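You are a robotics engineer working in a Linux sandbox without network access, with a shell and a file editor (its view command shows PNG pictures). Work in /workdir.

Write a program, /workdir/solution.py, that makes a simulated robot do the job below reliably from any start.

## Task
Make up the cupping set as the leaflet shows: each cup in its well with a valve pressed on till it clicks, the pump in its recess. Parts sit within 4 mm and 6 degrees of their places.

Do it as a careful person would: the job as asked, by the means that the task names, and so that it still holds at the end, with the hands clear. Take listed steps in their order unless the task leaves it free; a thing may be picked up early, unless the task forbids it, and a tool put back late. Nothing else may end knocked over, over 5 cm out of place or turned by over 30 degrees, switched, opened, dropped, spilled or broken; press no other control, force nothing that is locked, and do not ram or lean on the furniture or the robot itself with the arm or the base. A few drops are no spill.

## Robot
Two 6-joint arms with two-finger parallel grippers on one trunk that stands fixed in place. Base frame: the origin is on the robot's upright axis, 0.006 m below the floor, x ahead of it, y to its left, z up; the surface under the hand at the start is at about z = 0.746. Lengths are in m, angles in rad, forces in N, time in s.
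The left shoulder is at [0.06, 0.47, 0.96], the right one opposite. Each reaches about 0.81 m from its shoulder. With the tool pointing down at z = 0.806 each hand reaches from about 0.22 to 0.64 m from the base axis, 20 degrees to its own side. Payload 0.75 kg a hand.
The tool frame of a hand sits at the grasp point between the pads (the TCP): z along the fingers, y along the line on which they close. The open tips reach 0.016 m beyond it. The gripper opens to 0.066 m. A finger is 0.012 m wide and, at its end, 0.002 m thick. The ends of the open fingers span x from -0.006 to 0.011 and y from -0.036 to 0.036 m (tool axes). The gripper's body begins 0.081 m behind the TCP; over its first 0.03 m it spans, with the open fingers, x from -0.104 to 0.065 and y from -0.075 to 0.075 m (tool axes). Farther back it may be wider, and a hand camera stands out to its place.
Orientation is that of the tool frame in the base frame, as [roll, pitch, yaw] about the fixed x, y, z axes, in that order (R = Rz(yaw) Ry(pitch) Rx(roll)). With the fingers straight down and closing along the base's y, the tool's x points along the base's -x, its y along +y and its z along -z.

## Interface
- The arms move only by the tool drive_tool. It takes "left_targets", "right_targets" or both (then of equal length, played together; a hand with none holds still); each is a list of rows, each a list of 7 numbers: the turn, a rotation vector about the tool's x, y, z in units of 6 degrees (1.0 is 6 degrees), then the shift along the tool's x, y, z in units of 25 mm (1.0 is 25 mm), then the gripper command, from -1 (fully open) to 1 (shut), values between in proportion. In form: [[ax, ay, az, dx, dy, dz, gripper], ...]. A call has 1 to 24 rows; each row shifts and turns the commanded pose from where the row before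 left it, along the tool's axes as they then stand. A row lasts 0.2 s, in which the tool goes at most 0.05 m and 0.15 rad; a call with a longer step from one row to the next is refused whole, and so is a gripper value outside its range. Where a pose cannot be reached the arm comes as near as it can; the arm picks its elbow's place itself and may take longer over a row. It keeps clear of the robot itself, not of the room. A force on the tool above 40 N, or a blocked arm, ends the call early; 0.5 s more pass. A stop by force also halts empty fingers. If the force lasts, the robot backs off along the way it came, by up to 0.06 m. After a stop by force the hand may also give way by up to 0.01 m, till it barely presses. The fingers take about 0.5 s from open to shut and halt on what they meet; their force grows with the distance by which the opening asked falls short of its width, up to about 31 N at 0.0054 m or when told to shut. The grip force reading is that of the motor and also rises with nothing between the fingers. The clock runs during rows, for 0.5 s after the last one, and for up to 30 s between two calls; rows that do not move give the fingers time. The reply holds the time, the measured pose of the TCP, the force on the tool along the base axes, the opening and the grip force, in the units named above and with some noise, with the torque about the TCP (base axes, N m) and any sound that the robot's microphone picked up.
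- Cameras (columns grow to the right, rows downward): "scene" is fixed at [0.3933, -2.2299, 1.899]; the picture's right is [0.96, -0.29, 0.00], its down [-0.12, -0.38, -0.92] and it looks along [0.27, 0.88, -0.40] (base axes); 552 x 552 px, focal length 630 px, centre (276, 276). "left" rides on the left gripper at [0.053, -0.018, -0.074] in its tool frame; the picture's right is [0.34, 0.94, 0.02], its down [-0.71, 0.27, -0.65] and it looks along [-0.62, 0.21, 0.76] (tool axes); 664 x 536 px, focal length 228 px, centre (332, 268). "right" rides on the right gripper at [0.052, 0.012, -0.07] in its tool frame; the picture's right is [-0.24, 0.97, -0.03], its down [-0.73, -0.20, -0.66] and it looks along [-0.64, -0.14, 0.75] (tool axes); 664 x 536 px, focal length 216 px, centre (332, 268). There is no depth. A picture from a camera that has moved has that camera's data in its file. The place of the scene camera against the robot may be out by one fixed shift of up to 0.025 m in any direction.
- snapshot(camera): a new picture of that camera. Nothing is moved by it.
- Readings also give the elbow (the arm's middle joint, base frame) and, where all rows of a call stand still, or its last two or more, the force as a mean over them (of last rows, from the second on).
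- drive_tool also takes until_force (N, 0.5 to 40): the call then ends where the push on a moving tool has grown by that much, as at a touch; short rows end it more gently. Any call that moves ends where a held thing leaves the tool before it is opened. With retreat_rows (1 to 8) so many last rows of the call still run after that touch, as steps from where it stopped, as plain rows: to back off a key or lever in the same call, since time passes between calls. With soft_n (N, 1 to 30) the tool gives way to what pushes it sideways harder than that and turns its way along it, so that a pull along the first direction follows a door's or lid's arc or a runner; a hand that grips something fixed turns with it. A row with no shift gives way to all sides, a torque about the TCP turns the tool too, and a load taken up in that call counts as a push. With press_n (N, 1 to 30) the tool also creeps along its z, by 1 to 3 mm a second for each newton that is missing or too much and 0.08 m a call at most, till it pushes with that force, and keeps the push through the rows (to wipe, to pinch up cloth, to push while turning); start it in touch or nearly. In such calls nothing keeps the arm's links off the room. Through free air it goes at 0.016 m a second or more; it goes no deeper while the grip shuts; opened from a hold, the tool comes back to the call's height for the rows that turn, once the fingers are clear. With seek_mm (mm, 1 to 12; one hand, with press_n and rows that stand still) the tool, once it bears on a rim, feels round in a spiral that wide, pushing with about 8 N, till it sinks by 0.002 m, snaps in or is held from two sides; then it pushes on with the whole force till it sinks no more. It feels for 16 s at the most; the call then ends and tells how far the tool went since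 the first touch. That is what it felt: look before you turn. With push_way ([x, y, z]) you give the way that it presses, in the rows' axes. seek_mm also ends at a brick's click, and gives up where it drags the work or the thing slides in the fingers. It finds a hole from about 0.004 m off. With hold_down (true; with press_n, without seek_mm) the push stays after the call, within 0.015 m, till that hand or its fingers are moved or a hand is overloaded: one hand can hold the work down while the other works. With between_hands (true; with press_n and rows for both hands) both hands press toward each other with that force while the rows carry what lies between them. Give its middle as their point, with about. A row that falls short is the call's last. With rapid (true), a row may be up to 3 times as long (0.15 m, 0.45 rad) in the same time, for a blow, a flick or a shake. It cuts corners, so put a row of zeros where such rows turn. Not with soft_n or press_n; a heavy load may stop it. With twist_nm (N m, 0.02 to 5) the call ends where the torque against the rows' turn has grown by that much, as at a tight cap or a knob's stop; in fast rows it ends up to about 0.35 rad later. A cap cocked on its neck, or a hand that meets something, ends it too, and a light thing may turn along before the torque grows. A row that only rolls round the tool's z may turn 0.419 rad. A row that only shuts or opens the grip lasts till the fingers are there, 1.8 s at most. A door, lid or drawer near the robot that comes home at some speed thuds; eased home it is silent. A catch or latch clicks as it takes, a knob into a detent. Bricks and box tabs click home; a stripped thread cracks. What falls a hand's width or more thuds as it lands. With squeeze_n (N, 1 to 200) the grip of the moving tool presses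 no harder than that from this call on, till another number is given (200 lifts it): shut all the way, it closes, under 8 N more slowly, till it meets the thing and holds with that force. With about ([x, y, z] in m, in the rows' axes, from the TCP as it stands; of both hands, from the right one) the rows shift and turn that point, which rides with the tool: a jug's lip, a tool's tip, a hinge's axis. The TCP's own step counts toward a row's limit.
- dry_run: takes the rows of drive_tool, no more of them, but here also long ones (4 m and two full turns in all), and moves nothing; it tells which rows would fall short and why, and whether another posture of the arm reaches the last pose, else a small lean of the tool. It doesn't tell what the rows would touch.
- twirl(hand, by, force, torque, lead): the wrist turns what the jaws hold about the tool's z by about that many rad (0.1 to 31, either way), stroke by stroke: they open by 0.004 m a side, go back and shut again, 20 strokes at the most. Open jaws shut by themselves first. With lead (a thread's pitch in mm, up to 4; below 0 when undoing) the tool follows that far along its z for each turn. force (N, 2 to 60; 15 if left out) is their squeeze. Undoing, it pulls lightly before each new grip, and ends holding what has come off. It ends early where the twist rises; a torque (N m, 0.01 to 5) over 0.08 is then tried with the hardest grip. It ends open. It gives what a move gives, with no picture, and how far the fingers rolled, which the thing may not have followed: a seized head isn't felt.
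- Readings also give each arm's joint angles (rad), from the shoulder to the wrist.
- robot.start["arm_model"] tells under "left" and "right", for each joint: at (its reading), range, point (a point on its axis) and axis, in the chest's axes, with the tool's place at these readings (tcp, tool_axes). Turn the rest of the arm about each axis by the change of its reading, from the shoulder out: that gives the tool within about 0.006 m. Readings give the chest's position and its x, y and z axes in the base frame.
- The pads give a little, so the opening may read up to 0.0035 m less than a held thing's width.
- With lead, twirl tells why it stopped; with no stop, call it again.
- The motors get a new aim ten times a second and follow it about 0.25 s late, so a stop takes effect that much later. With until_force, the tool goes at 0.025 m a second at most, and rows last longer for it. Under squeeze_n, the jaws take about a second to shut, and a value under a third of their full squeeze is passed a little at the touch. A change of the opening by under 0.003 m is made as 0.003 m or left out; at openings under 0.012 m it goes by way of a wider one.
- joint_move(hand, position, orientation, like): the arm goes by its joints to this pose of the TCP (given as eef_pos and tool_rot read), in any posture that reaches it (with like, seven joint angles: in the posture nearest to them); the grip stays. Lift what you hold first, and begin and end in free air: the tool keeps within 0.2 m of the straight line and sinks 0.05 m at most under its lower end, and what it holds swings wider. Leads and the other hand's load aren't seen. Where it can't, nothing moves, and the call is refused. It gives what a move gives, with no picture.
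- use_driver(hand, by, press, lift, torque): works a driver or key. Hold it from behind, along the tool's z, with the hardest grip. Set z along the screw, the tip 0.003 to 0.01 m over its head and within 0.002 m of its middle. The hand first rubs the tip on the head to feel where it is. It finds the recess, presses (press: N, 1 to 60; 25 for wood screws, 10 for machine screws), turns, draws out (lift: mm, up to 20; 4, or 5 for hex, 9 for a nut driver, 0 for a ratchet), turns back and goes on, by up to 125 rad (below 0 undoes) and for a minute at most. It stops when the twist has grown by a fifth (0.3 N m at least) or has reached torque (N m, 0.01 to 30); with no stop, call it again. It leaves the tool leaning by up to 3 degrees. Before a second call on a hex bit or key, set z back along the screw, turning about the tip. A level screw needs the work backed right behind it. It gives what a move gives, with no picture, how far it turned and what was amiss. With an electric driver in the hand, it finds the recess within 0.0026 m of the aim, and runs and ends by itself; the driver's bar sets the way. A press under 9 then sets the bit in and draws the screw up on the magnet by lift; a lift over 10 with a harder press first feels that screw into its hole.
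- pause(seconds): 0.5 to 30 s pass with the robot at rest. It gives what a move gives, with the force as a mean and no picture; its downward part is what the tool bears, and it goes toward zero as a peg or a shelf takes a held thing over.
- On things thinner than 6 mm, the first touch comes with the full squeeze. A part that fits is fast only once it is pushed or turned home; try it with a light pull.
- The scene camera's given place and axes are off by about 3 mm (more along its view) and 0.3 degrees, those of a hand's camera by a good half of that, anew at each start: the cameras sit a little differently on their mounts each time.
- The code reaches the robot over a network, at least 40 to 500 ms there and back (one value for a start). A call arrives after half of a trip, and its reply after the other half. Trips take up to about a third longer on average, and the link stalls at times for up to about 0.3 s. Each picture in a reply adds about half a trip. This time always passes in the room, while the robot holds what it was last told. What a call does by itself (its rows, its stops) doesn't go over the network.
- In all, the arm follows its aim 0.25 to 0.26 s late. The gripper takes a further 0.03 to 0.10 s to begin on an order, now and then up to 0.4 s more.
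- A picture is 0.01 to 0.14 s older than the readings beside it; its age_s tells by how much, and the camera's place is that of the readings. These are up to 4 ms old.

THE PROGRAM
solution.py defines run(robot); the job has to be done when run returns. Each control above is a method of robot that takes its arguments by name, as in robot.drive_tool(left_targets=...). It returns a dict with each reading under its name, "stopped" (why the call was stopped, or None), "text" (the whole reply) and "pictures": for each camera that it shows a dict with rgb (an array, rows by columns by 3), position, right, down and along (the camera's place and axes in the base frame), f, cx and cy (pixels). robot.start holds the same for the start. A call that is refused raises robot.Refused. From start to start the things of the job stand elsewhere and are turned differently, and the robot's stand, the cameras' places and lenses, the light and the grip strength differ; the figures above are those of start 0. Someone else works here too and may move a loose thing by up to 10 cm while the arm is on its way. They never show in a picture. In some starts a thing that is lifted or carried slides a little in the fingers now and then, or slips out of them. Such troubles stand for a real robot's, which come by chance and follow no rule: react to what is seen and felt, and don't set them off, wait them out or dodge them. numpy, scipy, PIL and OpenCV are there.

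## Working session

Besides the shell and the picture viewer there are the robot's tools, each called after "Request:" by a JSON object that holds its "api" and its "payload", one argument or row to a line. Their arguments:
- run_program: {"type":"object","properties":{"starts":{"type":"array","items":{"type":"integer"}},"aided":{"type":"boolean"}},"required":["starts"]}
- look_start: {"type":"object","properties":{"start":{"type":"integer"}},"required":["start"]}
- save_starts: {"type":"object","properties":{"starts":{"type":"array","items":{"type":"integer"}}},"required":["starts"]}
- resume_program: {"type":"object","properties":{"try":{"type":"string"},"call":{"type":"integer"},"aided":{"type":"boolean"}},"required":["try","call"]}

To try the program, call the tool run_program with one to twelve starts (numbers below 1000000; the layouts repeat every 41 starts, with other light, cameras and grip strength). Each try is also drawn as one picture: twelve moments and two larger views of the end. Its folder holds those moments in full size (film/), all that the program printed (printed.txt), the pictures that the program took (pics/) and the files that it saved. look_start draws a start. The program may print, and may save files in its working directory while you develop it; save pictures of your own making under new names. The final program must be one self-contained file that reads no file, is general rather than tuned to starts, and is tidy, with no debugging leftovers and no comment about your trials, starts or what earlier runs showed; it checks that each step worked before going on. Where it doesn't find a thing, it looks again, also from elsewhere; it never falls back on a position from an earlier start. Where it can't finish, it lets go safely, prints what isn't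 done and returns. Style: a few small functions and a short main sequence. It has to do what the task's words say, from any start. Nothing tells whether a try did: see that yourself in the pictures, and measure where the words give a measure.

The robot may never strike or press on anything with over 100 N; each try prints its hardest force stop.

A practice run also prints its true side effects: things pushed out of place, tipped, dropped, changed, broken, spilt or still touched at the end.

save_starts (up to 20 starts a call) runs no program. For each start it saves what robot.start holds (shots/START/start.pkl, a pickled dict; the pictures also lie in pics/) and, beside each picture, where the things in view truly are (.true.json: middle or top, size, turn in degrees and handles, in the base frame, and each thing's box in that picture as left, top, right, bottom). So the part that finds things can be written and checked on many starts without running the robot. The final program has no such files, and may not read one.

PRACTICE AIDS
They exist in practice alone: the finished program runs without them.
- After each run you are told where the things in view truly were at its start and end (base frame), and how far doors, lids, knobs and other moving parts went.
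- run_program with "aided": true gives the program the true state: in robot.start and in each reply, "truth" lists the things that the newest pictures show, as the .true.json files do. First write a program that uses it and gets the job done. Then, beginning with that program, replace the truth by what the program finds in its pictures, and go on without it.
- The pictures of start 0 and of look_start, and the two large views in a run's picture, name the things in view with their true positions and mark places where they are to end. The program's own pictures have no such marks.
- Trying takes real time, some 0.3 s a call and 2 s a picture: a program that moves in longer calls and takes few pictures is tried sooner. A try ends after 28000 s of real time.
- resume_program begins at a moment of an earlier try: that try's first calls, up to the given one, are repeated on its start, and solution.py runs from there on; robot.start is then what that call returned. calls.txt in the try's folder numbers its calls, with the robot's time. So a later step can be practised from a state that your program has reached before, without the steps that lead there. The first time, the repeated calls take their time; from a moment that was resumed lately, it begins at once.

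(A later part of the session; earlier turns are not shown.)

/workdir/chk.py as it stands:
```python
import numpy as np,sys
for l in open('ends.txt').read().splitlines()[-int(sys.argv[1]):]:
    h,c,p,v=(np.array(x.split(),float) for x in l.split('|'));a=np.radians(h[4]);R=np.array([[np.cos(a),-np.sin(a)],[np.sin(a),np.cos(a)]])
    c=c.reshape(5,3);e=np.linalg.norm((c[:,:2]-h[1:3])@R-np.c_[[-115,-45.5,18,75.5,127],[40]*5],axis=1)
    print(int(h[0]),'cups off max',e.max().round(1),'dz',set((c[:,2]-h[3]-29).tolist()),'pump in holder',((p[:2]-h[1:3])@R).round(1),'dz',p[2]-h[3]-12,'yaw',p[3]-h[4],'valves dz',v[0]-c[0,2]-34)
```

```bash
cd /workdir && sed -n 1060,1600p solution.py
```

```text
    """For each arm, the cost of each grip on a part at a pose, and the tool's best pose for it."""
    kind, table = part.kind, {}
    onto_table = shift(z=max(0, bench.table() + 0.001 - carry(pose, kind.skin)[:, 2].min()))
    for arm in bench.arms:
        tools = squared(arm, kind, pose) @ kind.spins @ kind.grips[:, None]
        costs = np.zeros(tools.shape[:2])
        for width in np.unique(kind.widths):
            alike = kind.widths == width
            costs[alike] = tool_costs(bench, arm, part, onto_table @ tools[alike], width, rough)
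        best = range(len(costs)), costs.argmin(1)
        table[arm] = costs[best] + kind.drawbacks / 2, tools[best]
    return table


def best_leg(part, starts, stops, seat=None):
    """The cheapest way for one grip to take a part from one pose to another, given the grip costs at both.

    After a failure with the part, other grips get their turn.
    """
    kind, legs = part.kind, []
    for arm in starts:
        (pick_costs, picks), (place_costs, places) = starts[arm], stops[arm]
        makeshift_way = (kind.drawbacks > 1) * length((picks - places)[:, :3, 3])
        extra = kind.seating_drawbacks if seat else 0.5 + 0.5 * part.moves ** 2 + 2 * makeshift_way
        costs = pick_costs + place_costs + extra
        grip = (costs + 0.4 * part.failures * chance.random(len(costs))).argmin()
        legs.append(Plan(costs[grip], part, arm, kind.widths[grip], picks[grip], places[grip], seat))
    return min(legs, key=first)


def spare_poses(bench, part):
    """Poses in which a part can be put down on the bare table, within easy reach of both arms or of one."""
    kind, spots = part.kind, MAP[::17, ::17][bench.room[::17, ::17] > 0.04] + (bench.table() + 0.001) * UP
    spots = spots[bench.part_gaps(spots + 0.02 * UP, part) > 0.05]
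    reaches = np.array([length(spots - arm.base[:3, 3]) for arm in bench.arms])
    for_both, for_one = reaches.max(0), abs(reaches - 0.5) + 0.5 * length(spots - bench.holder[:3, 3])
    spots = spots[np.union1d(np.argsort(for_both)[:16], np.argsort(for_one)[:, :4])]
    poses = np.array([pose for spot in spots for pose in resting_poses(kind, spot, 12)]).reshape(-1, 4, 4)
    skins = carry(poses, kind.skin) + 0.004 * UP
    return poses[(bench.gaps(skins, part).min(1) > 0.002) & (bench.part_gaps(skins, part).min(1) > 0.03)]


def plan_move(bench, parts, seat, direct=True):
    """The best move of one of some parts: straight to a seat, or to a spot from where another grip gets it there."""
    def by_way_of(pose, rough):
        stops = grip_costs(bench, part, pose, rough)
        leg = best_leg(part, picks[part], stops)
        risk = 15 * max(0, 0.09 - read_map(bench.inland, pose[None, :3, 3])[0])
        return leg._replace(cost=leg.cost + risk + min(best_leg(part, stops, ends, seat).cost, 9))

    def lowest(table):
        return min(costs.min() for costs, _ in table.values())

    picks = {part: grip_costs(bench, part, part.pose) for part in parts}
    ends = grip_costs(bench, parts[0], let_go_pose(bench, seat))
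    plans = [best_leg(part, picks[part], ends, seat) for part in parts]
    plans = [plan if direct else plan._replace(cost=np.inf) for plan in plans]
    for part in sorted(parts, key=lambda part: lowest(picks[part])):
        if min(plans, key=first).cost > lowest(picks[part]) + lowest(ends) + 1.2:
            poses = sorted(spare_poses(bench, part), key=lambda pose: by_way_of(pose, True).cost)
            plans += [by_way_of(pose, False) for pose in poses[:4] + poses[4:40:6]]
    return min(plans, key=first)


# ---------------------------------------------------------------- finding things

def spot_holder(bench):
    """Sweep the table from on high until a camera shows the holder; gives that arm."""
    for swing, arm in itertools.product((0.8, 0.25, 1.2, -0.3, 0.55, 0), bench.arms):
        arm.move(PARKED + [swing * arm.sign[0], 0.15, -0.2, 0, -0.35, 0])
        view = arm.look()
        seen_from = sight_holder(view)
        if seen_from is not None:
            bench.holder, _ = calibrate(bench.arms, [(view, seen_from)])
            bench.to_layout = inverse(bench.holder)
            return arm
        arm.move(PARKED)
    raise Setback('the holder is not in sight')


def find_holder(bench):
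    """Locate the holder and calibrate both arms on it."""
    finder = spot_holder(bench)
    for distance in (0.3, 0.26, 0.34):
        sightings = []
        for arm in (finder, bench.other(finder)):
            bench.park(bench.other(arm))
            for wish in ((0, 1, 0), (-1, 1.1, 1.4), (0, 1.5, 0), (1, 1.1, -1.4), (0.5, 0.7, 0), (-0.75, 0.7, 0)):
                view = bench.view(arm, bench.holder[:3, 3], distance, *wish)
                seen_from = sight_holder(view, bench.holder)
                if seen_from is not None:
                    sightings.append((view, seen_from))
                    bench.holder, agree = calibrate(bench.arms, sightings)
                    bench.to_layout = inverse(bench.holder)
        views = {arm: [view for view, _ in sightings if view.arm is arm] for arm in bench.arms}
        if min(map(len, views.values())) >= 3 and (~agree).sum() <= 1:
            for view, seen_from in sightings:
                view.pose = bench.holder @ seen_from
            for arm in bench.arms:
                bench.learn_green(views[arm])
            return
    raise Setback('the looks at the holder do not agree')


def follow_holder(bench):
    """Find the holder again, with nothing in the way, if it is no longer where it was."""
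    for wish, arm in itertools.product(((0, 1.1), (-0.7, 0.9), (0.7, 0.9)), bench.arms):
        if not bench.holder_astray:
            break
        bench.park(bench.other(arm))
        view = bench.view(arm, bench.holder[:3, 3], 0.32, *wish)
        seen_from = sight_holder(view, bench.holder)
        if seen_from is not None:
            x, y, *_, yaw = difference(bench.holder, view.pose @ inverse(seen_from))
            bench.holder, bench.holder_astray = bench.holder @ shift(x, y) @ turn('z', yaw), False
    bench.settle()


def recognise(bench, parts, views, demand):
    """Give each of some parts of one family the pose in which the views show it as well as demanded, or None."""
    kinds, options = list(dict.fromkeys(part.kind for part in parts)), []
    for part in parts:
        part.pose = None
    spots = likely_spots(kinds[len(kinds) // 2], views, bench.table() + BOARD)
    for spot in spots[bench.part_gaps(spots) > 0][:len(parts) + len(views) + 2]:
        on_holder = (abs(carry(inverse(bench.holder), spot)) < HOLDER)[:2].all()
        options += identify(kinds, np.r_[spot[:2], bench.table() + (0.018 if on_holder else 0.006)], views)
    options += [(*best_fit(VALVE, [bench.holder @ seat.pose], views, 0.004), VALVE) for seat in VALVE_SEATS
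                if VALVE in kinds and bench.part_in(seat.under) and not bench.part_in(seat)]
    for score, pose, kind in sorted(options, key=first, reverse=True):
        waiting = [part for part in parts if part.kind is kind and part.pose is None]
        if score > demand and waiting and bench.part_gaps(carry(pose, [kind.middle * UP])) > 0.003:
            waiting[0].pose = pose


def seek(bench, parts, near):
    """Look for some parts, first near a point and then wherever they have been looked for least."""
    families = [[part for part in parts if part.kind in kinds] for kinds in (CUPS, [PUMP], [VALVE])]
    places = carry(bench.holder, grid(np.arange(-0.55, 0.6, 0.1), np.arange(-0.2, 0.4, 0.09), [0]))
    targets = np.array([near] + [place for place in places if bench.reach(place) < 0.78])
    remoteness, views = length(targets - near), []
    for spread, demand in np.linspace((0.1, 0.68), (0.25, 0.55), 10):
        target = targets[remoteness.argmin()]
        remoteness += 3 * spread * np.exp(-(length(targets - target) / spread) ** 2)
        arm = bench.nearest(target)
        bench.park(bench.other(arm))
        views += [bench.view(arm, target, 0.27, around, 1.15, -around) for around in chance.normal((-1, 1), 0.3)]
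        for family in families:
            if any(part.pose is None for part in family):
                recognise(bench, family, views, demand)
        if all(part.pose is not None for part in parts):
            return


def refine(part, views, slack, guesses=(), fresh=None):
    """Update a part's pose from close views; it is lost if they, or a fresh one among them, do not show it."""
    kind, part.last_seen = part.kind, part.middle()
    score, pose = best_fit(kind, [part.pose, *guesses], views, slack)
    part.pose = pose if score > 0.5 and (not fresh or match(kind, pose, [fresh]) > 0.35) else None
    if part.pose is None:
        raise Setback(f'the {kind.name} is not where it was expected')
    heading, tilt = np.arctan2(pose[1, 2], pose[0, 2]), np.arccos(pose[2, 2])
    for at_rest in (0, np.pi / 2) if kind is VALVE else (0,):
        if abs(tilt - at_rest) < (0.17 if kind is VALVE else 0.11):
            guess = shift(*part.middle()) @ turn('z', heading) @ turn('y', at_rest) @ shift(z=-kind.middle)
            part.pose = fit(kind, guess, views, 0.002, (0.01, 0.01, 1e-4, 1e-4))


def check_size(bench, cup, views):
    """If close views show a cup to be another one of the set, the two change places."""
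    def likeness(part):
        return best_fit(part.kind, [cup.pose], views, 0.005)[0] + 0.03 * (part is cup)

    other = max((part for part in bench.parts if part.kind in CUPS and not part.seat), key=likeness)
    if other is not cup:
        cup.pose, other.pose = other.pose, cup.pose
        raise Setback(f'what seemed the {cup.kind.name} is the {other.kind.name}')


def study(bench, part, arm):
    """Measure a part in two close views. A valve may have rolled and turned, so every way for it to rest is tried."""
    bench.park(bench.other(arm))
    distance = 0.15 + 0.5 * part.kind.height
    views = [bench.view(arm, part.middle(), distance, around, 1.1, -around) for around in (-1, 1)]
    for slack in (0.008, 0.005):
        spot = np.r_[part.middle()[:2], carry(part.pose, part.kind.skin)[:, 2].min()]
        refine(part, views, slack, resting_poses(VALVE, spot, 10) if part.kind is VALVE else ())
    if part.kind in CUPS:
        check_size(bench, part, views)
    return views


def offset(kind, pose, goal):
    """How far either end of a part is from a goal at most: sideways, and up or down."""
    ends = np.outer([0, kind.height], UP)
    off = carry(pose, ends) - carry(goal, ends)
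    return np.array([length(off[:, :2]).max(), abs(off[:, 2]).max()])


def register(bench, view):
    """Line a view up with the holder, and tell whether that shows well enough for it."""
    rough, view.lowest, options = view.pose, bench.holder[2, 3], []
    for reaches in ((6, 4, 3, 2), (18, 12, 8, 5, 3, 2)):
        view.pose = rough
        options.append((align(view, bench.holder, reaches, (0.001, 0.002)), view.pose))
    _, view.pose = max(*options, (0.36, rough), key=first)
    return view.pose is not rough


def line_up(bench, views):
    """Line views up with the holder and tell for each whether that worked; for one at least it has to."""
    lined_up = [register(bench, view) for view in views]
    bench.holder_astray = not any(lined_up)
    if bench.holder_astray:
        raise Setback('the holder is not where it was')
    return lined_up


def centre_on(cup, view):
    """Shift a view across its line of sight until it shows a cup where that is."""
    off = (cup.pose - fit(cup.kind, cup.pose, [view], 0.004, (0.004, 0.004, 1e-4, 1e-4)))[:3, 3]
    sight = unit(carry(cup.pose, COLLAR * UP) - view.pose[:3, 3])
    view.pose = shift(*off - (off @ sight) * sight) @ view.pose


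def sits_in(bench, part, seat):
    """Whether a part, as last seen, is home in a seat."""
    return (offset(part.kind, part.pose, bench.holder @ seat.pose) < [0.007, 0.0045]).all()


def confirm(bench, seat, views):
    """Check that the views show a seat's part in it. If not, it counts as loose, or a valve's cup does."""
    part, suspect = bench.part_in(seat), bench.part_in(seat.under or seat)
    part.pose, suspect.seat = bench.holder @ seat.pose, None
    on_a_rim = [shift(z=0.007) @ part.pose @ shift(z=PUMP.middle) @ turn('y', tilt) @ shift(z=-PUMP.middle)
                for tilt in (-0.085, 0.085) if seat is PUMP_SEAT]
    refine(part, views, 0.003, on_a_rim)
    if not sits_in(bench, part, seat):
        raise Setback(f'{seat.name} is not in place')
    suspect.seat = seat.under or seat


# ---------------------------------------------------------------- handling

def pick(bench, plan, views):
    """Take a part with the planned grip, after a last look at it from above."""
    arm, part, kind = plan.arm, plan.part, plan.part.kind
    grip = inverse(squared(arm, kind, part.pose)) @ plan.pick
    bench.park(bench.other(arm))
    bench.travel(arm, arm.posture(raised(plan.pick, 0.05)))
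    view = arm.look()
    refine(part, views + [view], 0.003, fresh=view)
    tool, arm.opening = squared(arm, kind, part.pose) @ grip, plan.width + PLAY
    arm.place(raised(tool, 0.012 + kind.radius), stride=0.02)
    short = arm.place(raised(tool, -0.001, 0.004 if kind in CUPS else 0), tries=4)[2]
    if short > 0.006:
        raise Setback(f'the fingers do not get down beside the {kind.name}')
    arm.ease_off()
    arm.open_to(0, squeeze_n=kind.squeeze)
    arm.span, part.pose = float(arm.sensed('opening')), None
    if not min(plan.width, 2 * kind.radius) - 0.0045 < arm.span < plan.width + 0.002:
        arm.open_to(arm.span + PLAY)
        raise Setback(f'the fingers did not close on the {kind.name}')
    arm.part, arm.hold, arm.taken_at = part, inverse(grip), shift(z=0.001) @ arm.pose()
    arm.lift(0.05)


def release(arm):
    """Let go of the held part and lift the hand off it."""
    part, arm.part = arm.part, None
    part.pose = arm.pose() @ arm.hold
    arm.ease_off()
    arm.open_to(float(arm.sensed('opening')) + PLAY + 0.003)
    arm.lift(0.035 + part.kind.radius)
    arm.opening = FULL_OPENING


def measure_hold(arm, views, correction):
    """See how the part lies in the fingers, where it may have slid or swung."""
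    kind, tool = arm.part.kind, correction @ arm.pose()
    unturned = best_fit(kind, [tool @ arm.hold], views, 0.004, (0.003, 0.003, 1e-4, 1e-4))
    swung = tool @ shift(*kind.pinch) @ turn('y', np.linspace(-0.8, 0.8, 7)) @ shift(*-kind.pinch) @ arm.hold
    slid = shift(z=np.array([-0.4, -0.8, -1.2]) * min(kind.radius, 0.02)) @ tool @ arm.hold
    turned = best_fit(kind, [*swung, *slid], views, 0.007, (0.006, 0.006, 0.3, 1e-4))
    doubt = 0.18 if kind is VALVE else 0.06    # the fingers hide much of a valve
    score, pose = turned if turned[0] > max(unturned[0] + doubt, 0.55) else unturned
    if score < 0.35:
        raise Setback(f'the {kind.name} does not show in the fingers')
    arm.hold = inverse(tool) @ pose


def set_down(bench, arm, tool):
    """Put the held part on the table, with the tool at about this pose."""
    bench.travel(arm, arm.posture(raised(tool, 0.045)))
    arm.place(shift(z=0.015) @ tool, stride=0.02)
    if not arm.bears_down():    # as it does if the part has slid down in the fingers
        arm.place(tool, tries=1, free=False)
    release(arm)


def aim_at(bench, arm, seat):
    """Look at the held part and its seat with both cameras; gives the part's goal as the arm reckons."""
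    views = [arm.look(), bench.other(arm).look()]
    rough, goal = views[0].pose, let_go_pose(bench, seat)
    views[1].hide_fingers(arm, inverse(arm.pose()) @ views[1].pose)
    lined_up = line_up(bench, views)
    if seat.under:
        cup = bench.part_in(seat.under)
        cup.pose = fit(cup.kind, bench.holder @ seat.under.pose, views, 0.002, (0.004, 0.002, 0.02, 1e-4))
        if max(match(cup.kind, cup.pose, [view]) for view in views) < 0.3:
            cup.seat = None
            raise Setback(f'{seat.under.name} has left its well')
        if not lined_up[0]:
            for view in views:
                centre_on(cup, view)
        goal = shift(*carry(cup.pose, COLLAR * UP))
    correction = views[0].pose @ inverse(rough)
    measure_hold(arm, views, correction)
    held, goal = arm.pose() @ arm.hold, inverse(correction) @ goal
    across = carry(inverse(goal), goal[:3, 3] + held[:3, 0])
    spin = np.arctan2(across[1], across[0])
    return goal @ turn('z', np.pi * round(spin / np.pi) if seat is PUMP_SEAT else spin)


def press(arm):
    """Push the held valve down, harder and harder until it clicks, and ease off again."""
    slack = arm.command
    for _ in range(14):
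        if arm.clicked() or arm.sensed('force')[2] > 33:
            break
        arm.push(-4.5 * UP)
    arm.drive(arm.rows(arm.command, slack, 0.01))
    arm.command = slack
    return arm.clicked()


def slide_in(bench, arm, seat):
    """Lower the held part into or onto its seat. Whenever it catches, lift it and aim anew, a little to one side."""
    def go_to(height, **options):
        return arm.place(shift(z=height) @ aim, arm.hold, seat is not PUMP_SEAT, **options)[2]

    def sinks_to(height, play):
        short = go_to(height, tries=1, stride=0.003, free=False)
        return short < play + 0.0004 * catches * (seat is PUMP_SEAT)    # the fingers may meet the holder beside it

    bench.sounds.clear()
    drift = np.zeros(2)    # half of what a valve last strayed sideways on its way down; every other aim allows for it
    for catches in range(10):
        aim = aim_at(bench, arm, seat)
        if not catches or offset(seat.kind, arm.pose() @ arm.hold, aim)[0] > 0.004:
            go_to(seat.depth + 0.005)
            aim = aim_at(bench, arm, seat)
        aim = shift(*0.0006 * np.sqrt(catches) * circle(8)[3 * catches % 8] - catches % 2 * drift) @ aim
        go_to(seat.depth + 0.002, tries=4)
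        sunk = all(map(sinks_to, (seat.depth - 0.006, 0), (0.0047, 0.006) if seat.under else (0.0035, 0.004)))
        if sunk and seat.under:
            aim = aim_at(bench, arm, seat)
            sunk = offset(seat.kind, arm.pose() @ arm.hold, aim).max() < 0.0065 and press(arm)
        if sunk or arm.clicked():
            return
        off = (arm.pose() @ arm.hold - aim)[:3, 3]
        if seat.under:
            drift = np.clip(off[:2], -0.003, 0.003) / 2
        arm.lift(seat.depth + 0.005 - off[2])
    raise Setback(f'{seat.name} does not go in')


def put_in(bench, plan):
    """Carry the held part to its seat while the other hand watches, let go, and check it."""
    arm, seat, watcher = plan.arm, plan.seat, bench.other(plan.arm)
    bench.travel(arm, arm.posture(shift(z=seat.depth + 0.024) @ plan.place))
    middle = carry(shift(z=0.005) @ plan.place @ arm.hold, seat.kind.middle * UP)
    bench.view(watcher, middle, 0.15 + 0.4 * seat.kind.height, 0, 0.5 if seat.under else 0.8)
    try:
        slide_in(bench, arm, seat)
    except Setback:
        if not arm.clicked():
            raise
    plan.part.seat = seat
    release(arm)
    arm.open_to(FULL_OPENING)
    views = [arm.look(), watcher.look()]
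    for view in views:
        register(bench, view)
    confirm(bench, seat, views)


def recover(bench):
    """After a setback: raise both hands, and put back whatever one of them still holds."""
    for arm in bench.arms:
        if bench.holder is not None and arm.pose()[2, 3] < bench.table() + 0.13:
            arm.lift(0.05)
        arm.jump(arm.reading())
        arm.open_to(0 if arm.part else FULL_OPENING)
    for arm in bench.arms:
        if arm.part:
            bench.park(bench.other(arm))
            set_down(bench, arm, arm.taken_at)


# ---------------------------------------------------------------- the job

def choose_move(bench, seat):
    """The next move for a seat, as its plan, the seat of the part to take, and whether it may go there already.

    A part that has fallen into the seat comes first, and so does one that hems in the part to take.
    """
    def aside(part):
        its_seat = next(seat for seat in SEATS if seat.kind is part.kind and not bench.part_in(seat))
        return plan_move(bench, [part], its_seat, direct=False), its_seat, False

    lost = [part for part in bench.parts if part.kind is seat.kind and not part.seat and part.pose is None]
    if lost:
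        seek(bench, lost, lost[0].last_seen)
    loose, to_seat = [p for p in bench.parts if not p.seat and p.pose is not None], inverse(bench.holder @ seat.pose)
    fallen_in = [part for part in loose if seat.kind.gaps(carry(to_seat @ part.pose, part.kind.skin)).min() < 0.002]
    for part in fallen_in:
        if part.kind is not seat.kind:
            return aside(part)
    parts = fallen_in or [part for part in loose if part.kind is seat.kind]
    if not parts:
        raise Setback(f'no {seat.kind.name} is in sight')
    plan = plan_move(bench, [part for part in parts if part.failures == min(part.failures for part in parts)], seat)
    others = [(part.gaps(plan.part.middle()[None]), part) for part in loose if part is not plan.part]
    gap, neighbour = min(others, key=first, default=(1, None))
    if plan.cost > 3.5 and gap < 0.04:
        move = aside(neighbour)
        if move[0].cost + 2 * neighbour.failures < plan.cost:
            return move
    return plan, seat, True


def move_part(bench, part, seat, direct, looker):
    """Look closely at a part, then take it to its seat or to a spot on the way there."""
    views = study(bench, part, looker)
    if not seat.under and sits_in(bench, part, seat):
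        part.seat = seat
        return
    plan = plan_move(bench, [part], seat, direct)
    if plan.cost == np.inf:
        raise Setback(f'there is no way to grip the {part.kind.name}')
    pick(bench, plan, views)
    if plan.seat:
        put_in(bench, plan)
    else:
        set_down(bench, plan.arm, plan.place)
        part.moves += 1
        part.failures += part.moves > 2


def advance(bench, seat):
    """Bring a part one move nearer to a seat, or its neighbour out of its way."""
    if any(arm.part for arm in bench.arms):
        raise Setback('a hand is still full')
    follow_holder(bench)
    plan, seat, direct = choose_move(bench, seat)
    try:
        move_part(bench, plan.part, seat, direct, plan.arm if plan.cost < np.inf else bench.nearest(plan.part.middle()))
    except TROUBLES:
        plan.part.failures += 1
        raise


def attempt(bench, step, *arguments):
    """Take a step and tell whether it worked; if it did not, get ready for another."""
    try:
        step(bench, *arguments)
        return True
    except TROUBLES as setback:
        print(f'Setback: {setback}.')
    for _ in range(4):
        with contextlib.suppress(*TROUBLES):
            recover(bench)
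            break
    return False


def fill(bench):
    """Fill the seats: cups, valves, pump. Those hardest to reach go first; one that gives trouble waits a turn."""
    def priority(seat):
        return SEATS.index(seat) // len(CUPS), setbacks[seat] // 2, -bench.reach(carry(bench.holder, seat.pose[:3, 3]))

    setbacks = dict.fromkeys(SEATS, 0)
    for _ in range(6 * len(SEATS)):
        waiting = [seat for seat in SEATS if not bench.part_in(seat) and setbacks[seat] < 8
                   and (not seat.under or bench.part_in(seat.under))]
        if not waiting:
            return
        seat = min(waiting, key=priority)
        setbacks[seat] += not attempt(bench, advance, seat)


def survey(bench):
    """Find the holder, then the valves and the pump, then the cups, looking first beside the holder's ends."""
    for arm in bench.arms:
        arm.jump(PARKED)
    find_holder(bench)
    for part in bench.parts:
        part.last_seen = carry(bench.holder, [-0.32 if part.kind in CUPS else 0.33, 0, 0])
    for parts in (bench.parts[len(CUPS):], bench.parts[:len(CUPS)]):
        seek(bench, parts, parts[0].last_seen)


def inspect(bench):
    """Look the whole set over; a part that does not show in its seat counts as loose again."""
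    follow_holder(bench)
    views = []
    for arm in bench.arms:
        bench.park(bench.other(arm))
        views.append(bench.view(arm, bench.holder[:3, 3] + 0.02 * UP, 0.22, 0, 1))
    line_up(bench, views)
    for seat in [seat if bench.part_in(seat) else seat.under for seat in VALVE_SEATS] + [PUMP_SEAT]:
        if bench.part_in(seat.under or seat):
            with contextlib.suppress(Setback):
                confirm(bench, seat, views)


def withdraw(bench):
    for arm in bench.arms:
        bench.park(arm)


def run(robot):
    bench = Bench(robot)
    if any(attempt(bench, survey) for _ in range(3)):
        fill(bench)
        for _ in range(2):
            if any(attempt(bench, inspect) for _ in range(3)) and all(map(bench.part_in, SEATS)):
                break
            fill(bench)
        any(attempt(bench, withdraw) for _ in range(3))
    undone = [seat.name for seat in SEATS if not bench.part_in(seat)]
    print('Not in place: ' + ', '.join(undone) + '.' if undone else 'The set is made up.')
```

Request:
{"api": "run_program", "payload": {
  "starts": [2001,2002,2003,2004,2005,2006,2007,2008]
}}

```text
start 2001: the program ran to its end; ended at 1264 s after 568 calls; force stops 0; side effects: none; picture: runs/036_start2001/film.png
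truly, at the start (base frame, m): cupping holder middle [0.45, 0.014, 0.748], turned -86.0 degrees; broad vacuum cup middle [0.457, 0.325, 0.779], turned 156.0 degrees; large vacuum cup middle [0.347, 0.343, 0.779], turned -91.0 degrees; medium vacuum cup middle [0.456, 0.4, 0.779], turned 32.0 degrees; small vacuum cup middle [0.422, 0.223, 0.779], turned 55.0 degrees; slim vacuum cup middle [0.347, 0.419, 0.779], turned 132.0 degrees; hand pump middle [0.521, -0.252, 0.759], turned 180.0 degrees; red valve middle [0.325, -0.389, 0.746], turned 119.0 degrees; red valve middle [0.437, -0.199, 0.755], turned 24.0 degrees; red valve middle [0.387, -0.287, 0.757], turned 19.0 degrees; red valve middle [0.372, -0.329, 0.755], turned 29.0 degrees; red valve middle [0.456, -0.347, 0.755], turned -173.0 degrees; valve board middle [0.426, -0.288, 0.742], turned -87.0 degrees; vacuum cup board middle [0.392, 0.341, 0.742], turned -91.0 degrees; cupping set leaflet middle [0.725, 0.051, 0.87], turned -84.0 degrees
truly, at the end (base frame, m): cupping holder middle [0.45, 0.014, 0.748], turned -86.0 degrees; broad vacuum cup middle [0.482, 0.133, 0.778], turned 136.0 degrees; large vacuum cup middle [0.486, 0.062, 0.778], turned -112.0 degrees; medium vacuum cup middle [0.491, 0.001, 0.778], turned 137.0 degrees; small vacuum cup middle [0.496, -0.057, 0.778], turned -139.0 degrees; slim vacuum cup middle [0.5, -0.108, 0.778], turned 57.0 degrees; hand pump middle [0.406, 0.011, 0.76], turned -85.0 degrees; red valve middle [0.496, -0.057, 0.812], turned -150.0 degrees; red valve middle [0.482, 0.133, 0.812], turned 125.0 degrees; red valve middle [0.491, 0.001, 0.812], turned 156.0 degrees; red valve middle [0.5, -0.108, 0.812], turned -158.0 degrees; red valve middle [0.486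, 0.062, 0.812], turned 152.0 degrees; vacuum cup board middle [0.392, 0.341, 0.742], turned -91.0 degrees; valve board middle [0.426, -0.288, 0.742], turned -87.0 degrees
The set is made up.

start 2002: the program ran to its end; ended at 1286 s after 601 calls; force stops 0; side effects: none; picture: runs/036_start2002/film.png
truly, at the start (base frame, m): cupping holder middle [0.405, 0.079, 0.747], turned -85.0 degrees; broad vacuum cup middle [0.394, 0.357, 0.777], turned -73.0 degrees; large vacuum cup middle [0.31, 0.396, 0.777], turned -85.0 degrees; medium vacuum cup middle [0.388, 0.475, 0.777], turned 8.0 degrees; small vacuum cup middle [0.317, 0.313, 0.777], turned -85.0 degrees; slim vacuum cup middle [0.298, 0.474, 0.777], turned 60.0 degrees; hand pump middle [0.413, -0.262, 0.76], turned 88.0 degrees; red valve middle [0.366, -0.133, 0.756], turned 87.0 degrees; red valve middle [0.34, -0.232, 0.754], turned 165.0 degrees; red valve middle [0.359, -0.307, 0.754], turned -108.0 degrees; red valve middle [0.444, -0.348, 0.754], turned 121.0 degrees; red valve middle [0.361, -0.363, 0.745], turned -100.0 degrees; valve board middle [0.409, -0.232, 0.741], turned -93.0 degrees; vacuum cup board middle [0.355, 0.398, 0.741], turned -85.0 degrees; cupping set leaflet middle [0.701, 0.131, 0.869], turned -77.0 degrees
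truly, at the end (base frame, m): cupping holder middle [0.405, 0.079, 0.747], turned -85.0 degrees; broad vacuum cup middle [0.436, 0.198, 0.776], turned -90.0 degrees; large vacuum cup middle [0.441, 0.129, 0.776], turned -110.0 degrees; medium vacuum cup middle [0.448, 0.066, 0.776], turned -40.0 degrees; small vacuum cup middle [0.452, 0.007, 0.776], turned -110.0 degrees; slim vacuum cup middle [0.456, -0.043, 0.776], turned -152.0 degrees; hand pump middle [0.361, 0.075, 0.759], turned -84.0 degrees; red valve middle [0.452, 0.007, 0.81], turned 90.0 degrees; red valve middle [0.456, -0.043, 0.81], turned -140.0 degrees; red valve middle [0.441, 0.129, 0.81], turned 129.0 degrees; red valve middle [0.448, 0.066, 0.81], turned 150.0 degrees; red valve middle [0.436, 0.198, 0.81], turned -81.0 degrees; vacuum cup board middle [0.355, 0.398, 0.741], turned -85.0 degrees; valve board middle [0.409, -0.232, 0.741], turned -93.0 degrees
Setback: the valve is not where it was expected.
The set is made up.

start 2003: the program ran to its end; ended at 1963 s after 817 calls; force stops 0; side effects: none; picture: runs/036_start2003/film.png
truly, at the start (base frame, m): cupping holder middle [0.57, -0.071, 0.756], turned -103.0 degrees; broad vacuum cup middle [0.68, 0.191, 0.786], turned 117.0 degrees; large vacuum cup middle [0.582, 0.256, 0.786], turned -95.0 degrees; medium vacuum cup middle [0.66, 0.298, 0.786], turned 52.0 degrees; hand pump middle [0.523, -0.506, 0.769], turned 72.0 degrees; red valve middle [0.497, -0.335, 0.762], turned -48.0 degrees; red valve middle [0.352, -0.409, 0.753], turned 126.0 degrees; red valve middle [0.427, -0.453, 0.762], turned -38.0 degrees; red valve middle [0.339, -0.381, 0.753], turned 162.0 degrees; red valve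 middle [0.386, -0.491, 0.754], turned -88.0 degrees; valve board middle [0.479, -0.369, 0.75], turned -102.0 degrees
truly, at the end (base frame, m): cupping holder middle [0.571, -0.072, 0.756], turned -103.0 degrees; broad vacuum cup middle [0.636, 0.032, 0.785], turned -114.0 degrees; large vacuum cup middle [0.621, -0.036, 0.785], turned -89.0 degrees; medium vacuum cup middle [0.606, -0.098, 0.785], turned 2.0 degrees; small vacuum cup middle [0.592, -0.155, 0.785], turned -76.0 degrees; slim vacuum cup middle [0.583, -0.204, 0.785], turned 73.0 degrees; hand pump middle [0.527, -0.062, 0.768], turned -103.0 degrees; red valve middle [0.621, -0.036, 0.819], turned -170.0 degrees; red valve middle [0.636, 0.032, 0.819], turned 158.0 degrees; red valve middle [0.592, -0.155, 0.819], turned 134.0 degrees; red valve middle [0.606, -0.098, 0.819], turned 102.0 degrees; valve board middle [0.479, -0.369, 0.75], turned -102.0 degrees
Setback: the right arm stalled.
Setback: the broad cup has left its well.
Setback: the broad cup is not where it was expected.
Setback: the fingers do not get down beside the valve.
The set is made up.

start 2004: the program ran to its end; ended at 1410 s after 689 calls; force stops 0; side effects: none; picture: runs/036_start2004/film.png
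truly, at the start (base frame, m): cupping holder middle [0.465, -0.08, 0.742], turned -104.0 degrees; broad vacuum cup middle [0.48, 0.285, 0.772], turned -102.0 degrees; large vacuum cup middle [0.536, 0.164, 0.772], turned -104.0 degrees; medium vacuum cup middle [0.582, 0.251, 0.772], turned 124.0 degrees; small vacuum cup middle [0.475, 0.164, 0.772], turned -105.0 degrees; slim vacuum cup middle [0.531, 0.309, 0.772], turned -121.0 degrees; hand pump middle [0.38, -0.517, 0.753], turned -69.0 degrees; red valve middle [0.394, -0.36, 0.748], turned -97.0 degrees; red valve middle [0.313, -0.256, 0.739], turned 75.0 degrees; red valve middle [0.453, -0.31, 0.748], turned -53.0 degrees; red valve middle [0.33, -0.383, 0.748], turned -69.0 degrees; red valve middle [0.307, -0.441, 0.751], turned 22.0 degrees; valve board middle [0.371, -0.374, 0.735], turned -104.0 degrees; vacuum cup board middle [0.54, 0.231, 0.735], turned -105.0 degrees
truly, at the end (base frame, m): cupping holder middle [0.465, -0.08, 0.742], turned -104.0 degrees; broad vacuum cup middle [0.535, 0.023, 0.771], turned -149.0 degrees; large vacuum cup middle [0.515, -0.046, 0.771], turned -171.0 degrees; medium vacuum cup middle [0.5, -0.108, 0.771], turned 66.0 degrees; small vacuum cup middle [0.486, -0.164, 0.771], turned -152.0 degrees; slim vacuum cup middle [0.474, -0.213, 0.771], turned 170.0 degrees; hand pump middle [0.422, -0.071, 0.754], turned -105.0 degrees; red valve middle [0.486, -0.164, 0.805], turned -158.0 degrees; red valve middle [0.474, -0.213, 0.805], turned -158.0 degrees; red valve middle [0.5, -0.108, 0.805], turned -155.0 degrees; red valve middle [0.515, -0.046, 0.805], turned 117.0 degrees; red valve middle [0.535, 0.023, 0.805], turned -178.0 degrees; valve board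 middle [0.371, -0.375, 0.735], turned -104.0 degrees; vacuum cup board middle [0.54, 0.231, 0.735], turned -105.0 degrees
Setback: the large cup is not where it was expected.
The set is made up.

start 2005: the program ran to its end; ended at 1481 s after 701 calls; force stops 0; side effects: none; picture: runs/036_start2005/film.png
truly, at the start (base frame, m): cupping holder middle [0.443, 0.062, 0.747], turned -94.0 degrees; broad vacuum cup middle [0.508, 0.316, 0.777], turned 148.0 degrees; large vacuum cup middle [0.416, 0.38, 0.777], turned -92.0 degrees; medium vacuum cup middle [0.515, 0.392, 0.777], turned -22.0 degrees; small vacuum cup middle [0.413, 0.296, 0.777], turned -92.0 degrees; slim vacuum cup middle [0.439, 0.449, 0.777], turned 139.0 degrees; hand pump middle [0.415, -0.257, 0.76], turned -95.0 degrees; red valve middle [0.42, -0.373, 0.754], turned -162.0 degrees; red valve middle [0.451, -0.11, 0.744], turned 101.0 degrees; red valve middle [0.361, -0.382, 0.744], turned -94.0 degrees; red valve middle [0.343, -0.27, 0.754], turned 66.0 degrees; red valve middle [0.35, -0.328, 0.754], turned -154.0 degrees; valve board middle [0.385, -0.254, 0.741], turned -95.0 degrees; vacuum cup board middle [0.461, 0.377, 0.741], turned -92.0 degrees; cupping set leaflet middle [0.732, -0.004, 0.869], turned -101.0 degrees
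truly, at the end (base frame, m): cupping holder middle [0.443, 0.062, 0.747], turned -94.0 degrees; broad vacuum cup middle [0.491, 0.174, 0.776], turned 133.0 degrees; large vacuum cup middle [0.487, 0.106, 0.776], turned -117.0 degrees; medium vacuum cup middle [0.483, 0.04, 0.776], turned -60.0 degrees; small vacuum cup middle [0.478, -0.015, 0.776], turned 24.0 degrees; slim vacuum cup middle [0.475, -0.068, 0.776], turned 61.0 degrees; hand pump middle [0.399, 0.065, 0.759], turned -93.0 degrees; red valve middle [0.483, 0.04, 0.81], turned 119.0 degrees; red valve middle [0.475, -0.068, 0.81], turned 35.0 degrees; red valve middle [0.487, 0.106, 0.81], turned 159.0 degrees; red valve middle [0.478, -0.015, 0.81], turned -144.0 degrees; red valve middle [0.491, 0.174, 0.81], turned -38.0 degrees; vacuum cup board middle [0.461, 0.377, 0.741], turned -92.0 degrees; valve board middle [0.385, -0.254, 0.741], turned -95.0 degrees
Setback: the valve slipped out of the fingers.
Setback: the valve is not where it was expected.
Setback: the fingers do not get down beside the valve.
Setback: the fingers do not get down beside the valve.
Setback: the fingers do not get down beside the valve.
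The set is made up.

start 2006: the program ran to its end; ended at 1211 s after 593 calls; force stops 0; side effects: none; picture: runs/036_start2006/film.png
truly, at the start (base frame, m): cupping holder middle [0.508, 0.101, 0.751], turned -75.0 degrees; broad vacuum cup middle [0.46, 0.352, 0.781], turned -132.0 degrees; large vacuum cup middle [0.352, 0.384, 0.781], turned -73.0 degrees; medium vacuum cup middle [0.418, 0.444, 0.781], turned -177.0 degrees; small vacuum cup middle [0.376, 0.304, 0.781], turned -73.0 degrees; slim vacuum cup middle [0.294, 0.451, 0.781], turned 11.0 degrees; hand pump middle [0.598, -0.176, 0.764], turned -97.0 degrees; red valve middle [0.485, -0.16, 0.76], turned 100.0 degrees; red valve middle [0.494, -0.207, 0.76], turned 100.0 degrees; valve board middle [0.55, -0.245, 0.745], turned -80.0 degrees; vacuum cup board middle [0.395, 0.395, 0.745], turned -73.0 degrees
truly, at the end (base frame, m): cupping holder middle [0.508, 0.101, 0.751], turned -75.0 degrees; broad vacuum cup middle [0.518, 0.223, 0.78], turned -145.0 degrees; large vacuum cup middle [0.537, 0.155, 0.78], turned -90.0 degrees; medium vacuum cup middle [0.551, 0.093, 0.78], turned 170.0 degrees; small vacuum cup middle [0.565, 0.038, 0.78], turned 123.0 degrees; slim vacuum cup middle [0.579, -0.012, 0.78], turned 114.0 degrees; hand pump middle [0.466, 0.09, 0.763], turned -75.0 degrees; red valve middle [0.579, -0.012, 0.814], turned -154.0 degrees; red valve middle [0.565, 0.038, 0.814], turned 123.0 degrees; red valve middle [0.551, 0.093, 0.814], turned -167.0 degrees; red valve middle [0.537, 0.155, 0.814], turned 131.0 degrees; red valve middle [0.518, 0.223, 0.814], turned 161.0 degrees; vacuum cup board middle [0.395, 0.395, 0.745], turned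 -73.0 degrees; valve board middle [0.55, -0.245, 0.745], turned -80.0 degrees
The set is made up.

start 2007: the program ran to its end; ended at 1299 s after 633 calls; force stops 0; side effects: none; picture: runs/036_start2007/film.png
truly, at the start (base frame, m): cupping holder middle [0.513, 0.042, 0.744], turned -98.0 degrees; broad vacuum cup middle [0.626, 0.314, 0.77], turned -129.0 degrees; large vacuum cup middle [0.536, 0.418, 0.774], turned -138.0 degrees; medium vacuum cup middle [0.595, 0.418, 0.774], turned 163.0 degrees; small vacuum cup middle [0.552, 0.254, 0.774], turned 135.0 degrees; slim vacuum cup middle [0.474, 0.463, 0.774], turned -168.0 degrees; hand pump middle [0.505, -0.227, 0.757], turned -115.0 degrees; red valve middle [0.395, -0.164, 0.753], turned 80.0 degrees; red valve middle [0.379, -0.276, 0.75], turned -146.0 degrees; red valve middle [0.319, -0.344, 0.744], turned -137.0 degrees; red valve middle [0.473, -0.376, 0.75], turned 74.0 degrees; red valve middle [0.378, -0.429, 0.741], turned -162.0 degrees; valve board middle [0.426, -0.267, 0.737], turned -100.0 degrees; vacuum cup board middle [0.532, 0.354, 0.737], turned -100.0 degrees
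truly, at the end (base frame, m): cupping holder middle [0.513, 0.041, 0.744], turned -98.0 degrees; broad vacuum cup middle [0.569, 0.148, 0.773], turned -146.0 degrees; large vacuum cup middle [0.56, 0.079, 0.773], turned -172.0 degrees; medium vacuum cup middle [0.55, 0.017, 0.773], turned 119.0 degrees; small vacuum cup middle [0.541, -0.038, 0.773], turned 86.0 degrees; slim vacuum cup middle [0.534, -0.089, 0.773], turned 118.0 degrees; hand pump middle [0.47, 0.047, 0.756], turned -97.0 degrees; red valve middle [0.55, 0.017, 0.807], turned 91.0 degrees; red valve middle [0.56, 0.079, 0.807], turned 133.0 degrees; red valve middle [0.541, -0.038, 0.807], turned 87.0 degrees; red valve middle [0.569, 0.148, 0.807], turned 164.0 degrees; red valve middle [0.534, -0.089, 0.807], turned 52.0 degrees; valve board middle [0.425, -0.266, 0.737], turned -100.0 degrees; vacuum cup board middle [0.532, 0.354, 0.737], turned -100.0 degrees
The set is made up.

start 2008: the program ran to its end; ended at 1358 s after 655 calls; force stops 0; side effects: none; picture: runs/036_start2008/film.png
truly, at the start (base frame, m): cupping holder middle [0.419, -0.179, 0.76], turned -103.0 degrees; broad vacuum cup middle [0.502, 0.059, 0.79], turned 55.0 degrees; large vacuum cup middle [0.419, 0.16, 0.79], turned -105.0 degrees; medium vacuum cup middle [0.524, 0.179, 0.79], turned 45.0 degrees; small vacuum cup middle [0.427, 0.266, 0.79], turned 29.0 degrees; slim vacuum cup middle [0.407, 0.214, 0.79], turned 44.0 degrees; hand pump middle [0.332, -0.484, 0.773], turned 77.0 degrees; red valve middle [0.284, -0.373, 0.769], turned 79.0 degrees; red valve middle [0.275, -0.42, 0.769], turned 79.0 degrees; red valve middle [0.377, -0.373, 0.766], turned 107.0 degrees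; red valve middle [0.267, -0.571, 0.766], turned -3.0 degrees; red valve middle [0.436, -0.476, 0.757], turned 51.0 degrees; vacuum cup board middle [0.462, 0.146, 0.753], turned -105.0 degrees; valve board middle [0.313, -0.477, 0.753], turned -101.0 degrees
truly, at the end (base frame, m): cupping holder middle [0.419, -0.179, 0.76], turned -103.0 degrees; broad vacuum cup middle [0.483, -0.076, 0.789], turned 31.0 degrees; large vacuum cup middle [0.47, -0.144, 0.789], turned -146.0 degrees; medium vacuum cup middle [0.455, -0.205, 0.789], turned -9.0 degrees; small vacuum cup middle [0.442, -0.261, 0.789], turned -75.0 degrees; slim vacuum cup middle [0.43, -0.312, 0.789], turned -22.0 degrees; hand pump middle [0.377, -0.17, 0.772], turned -103.0 degrees; red valve middle [0.483, -0.076, 0.823], turned -147.0 degrees; red valve middle [0.47, -0.144, 0.823], turned 74.0 degrees; red valve middle [0.442, -0.261, 0.823], turned -136.0 degrees; red valve middle [0.43, -0.312, 0.823], turned -141.0 degrees; red valve middle [0.455, -0.205, 0.823], turned -12.0 degrees; valve board middle [0.314, -0.476, 0.753], turned -102.0 degrees
The set is made up.
```

```bash
cd /workdir && cat >> ends.txt <<'E'
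2001 450 14 748 -86 | 482 133 778 486 62 778 491 1 778 496 -57 778 500 -108 778 | 406 11 760 -85 | 812
2002 405 79 747 -85 | 436 198 776 441 129 776 448 66 776 452 7 776 456 -43 776 | 361 75 759 -84 | 810
2003 571 -72 756 -103 | 636 32 785 621 -36 785 606 -98 785 592 -155 785 583 -204 785 | 527 -62 768 -103 | 819
2004 465 -80 742 -104 | 535 23 771 515 -46 771 500 -108 771 486 -164 771 474 -213 771 | 422 -71 754 -105 | 805
2005 443 62 747 -94 | 491 174 776 487 106 776 483 40 776 478 -15 776 475 -68 776 | 399 65 759 -93 | 810
2006 508 101 751 -75 | 518 223 780 537 155 780 551 93 780 565 38 780 579 -12 780 | 466 90 763 -75 | 814
2007 513 41 744 -98 | 569 148 773 560 79 773 550 17 773 541 -38 773 534 -89 773 | 470 47 756 -97 | 807
2008 419 -179 760 -103 | 483 -76 789 470 -144 789 455 -205 789 442 -261 789 430 -312 789 | 377 -170 772 -103 | 823
E
python3 chk.py 8; ls runs/036_start2003; python3 - <<'E'
import glob
from PIL import Image
ims=[]
for d in sorted(glob.glob('/workdir/runs/036_*')):
    f=sorted(glob.glob(d+'/pics/*.png'))[-1]; print(f)
    ims.append(Image.open(f).convert('RGB').resize((498,402)))
m=Image.new('RGB',(498*4,402*2))
for i,im in enumerate(ims): m.paste(im,(i%4*498,i//4*402))
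m.save('/tmp/m.png')
E
```

```text
2001 cups off max 2.3 dz {1.0} pump in holder [ -0.1 -44.1] dz 0.0 yaw 1.0 valves dz 0.0
2002 cups off max 2.1 dz {0.0} pump in holder [  0.1 -44.2] dz 0.0 yaw 1.0 valves dz 0.0
2003 cups off max 1.8 dz {0.0} pump in holder [  0.2 -45.1] dz 0.0 yaw 0.0 valves dz 0.0
2004 cups off max 3.5 dz {0.0} pump in holder [  1.7 -43.9] dz 0.0 yaw -1.0 valves dz 0.0
2005 cups off max 1.8 dz {0.0} pump in holder [  0.1 -44.1] dz 0.0 yaw 1.0 valves dz 0.0
2006 cups off max 2.2 dz {0.0} pump in holder [ -0.2 -43.4] dz 0.0 yaw 0.0 valves dz 0.0
2007 cups off max 1.8 dz {0.0} pump in holder [  0.  -43.4] dz 0.0 yaw 1.0 valves dz 0.0
2008 cups off max 1.8 dz {0.0} pump in holder [  0.7 -42.9] dz 0.0 yaw 0.0 valves dz 0.0
calls.txt
film
film.png
pics
printed.txt
solution.py
/workdir/runs/036_start2001/pics/623_right.png
/workdir/runs/036_start2002/pics/654_right.png
/workdir/runs/036_start2003/pics/880_right.png
/workdir/runs/036_start2004/pics/746_right.png
/workdir/runs/036_start2005/pics/760_right.png
/workdir/runs/036_start2006/pics/645_right.png
/workdir/runs/036_start2007/pics/687_right.png
/workdir/runs/036_start2008/pics/712_right.png
```

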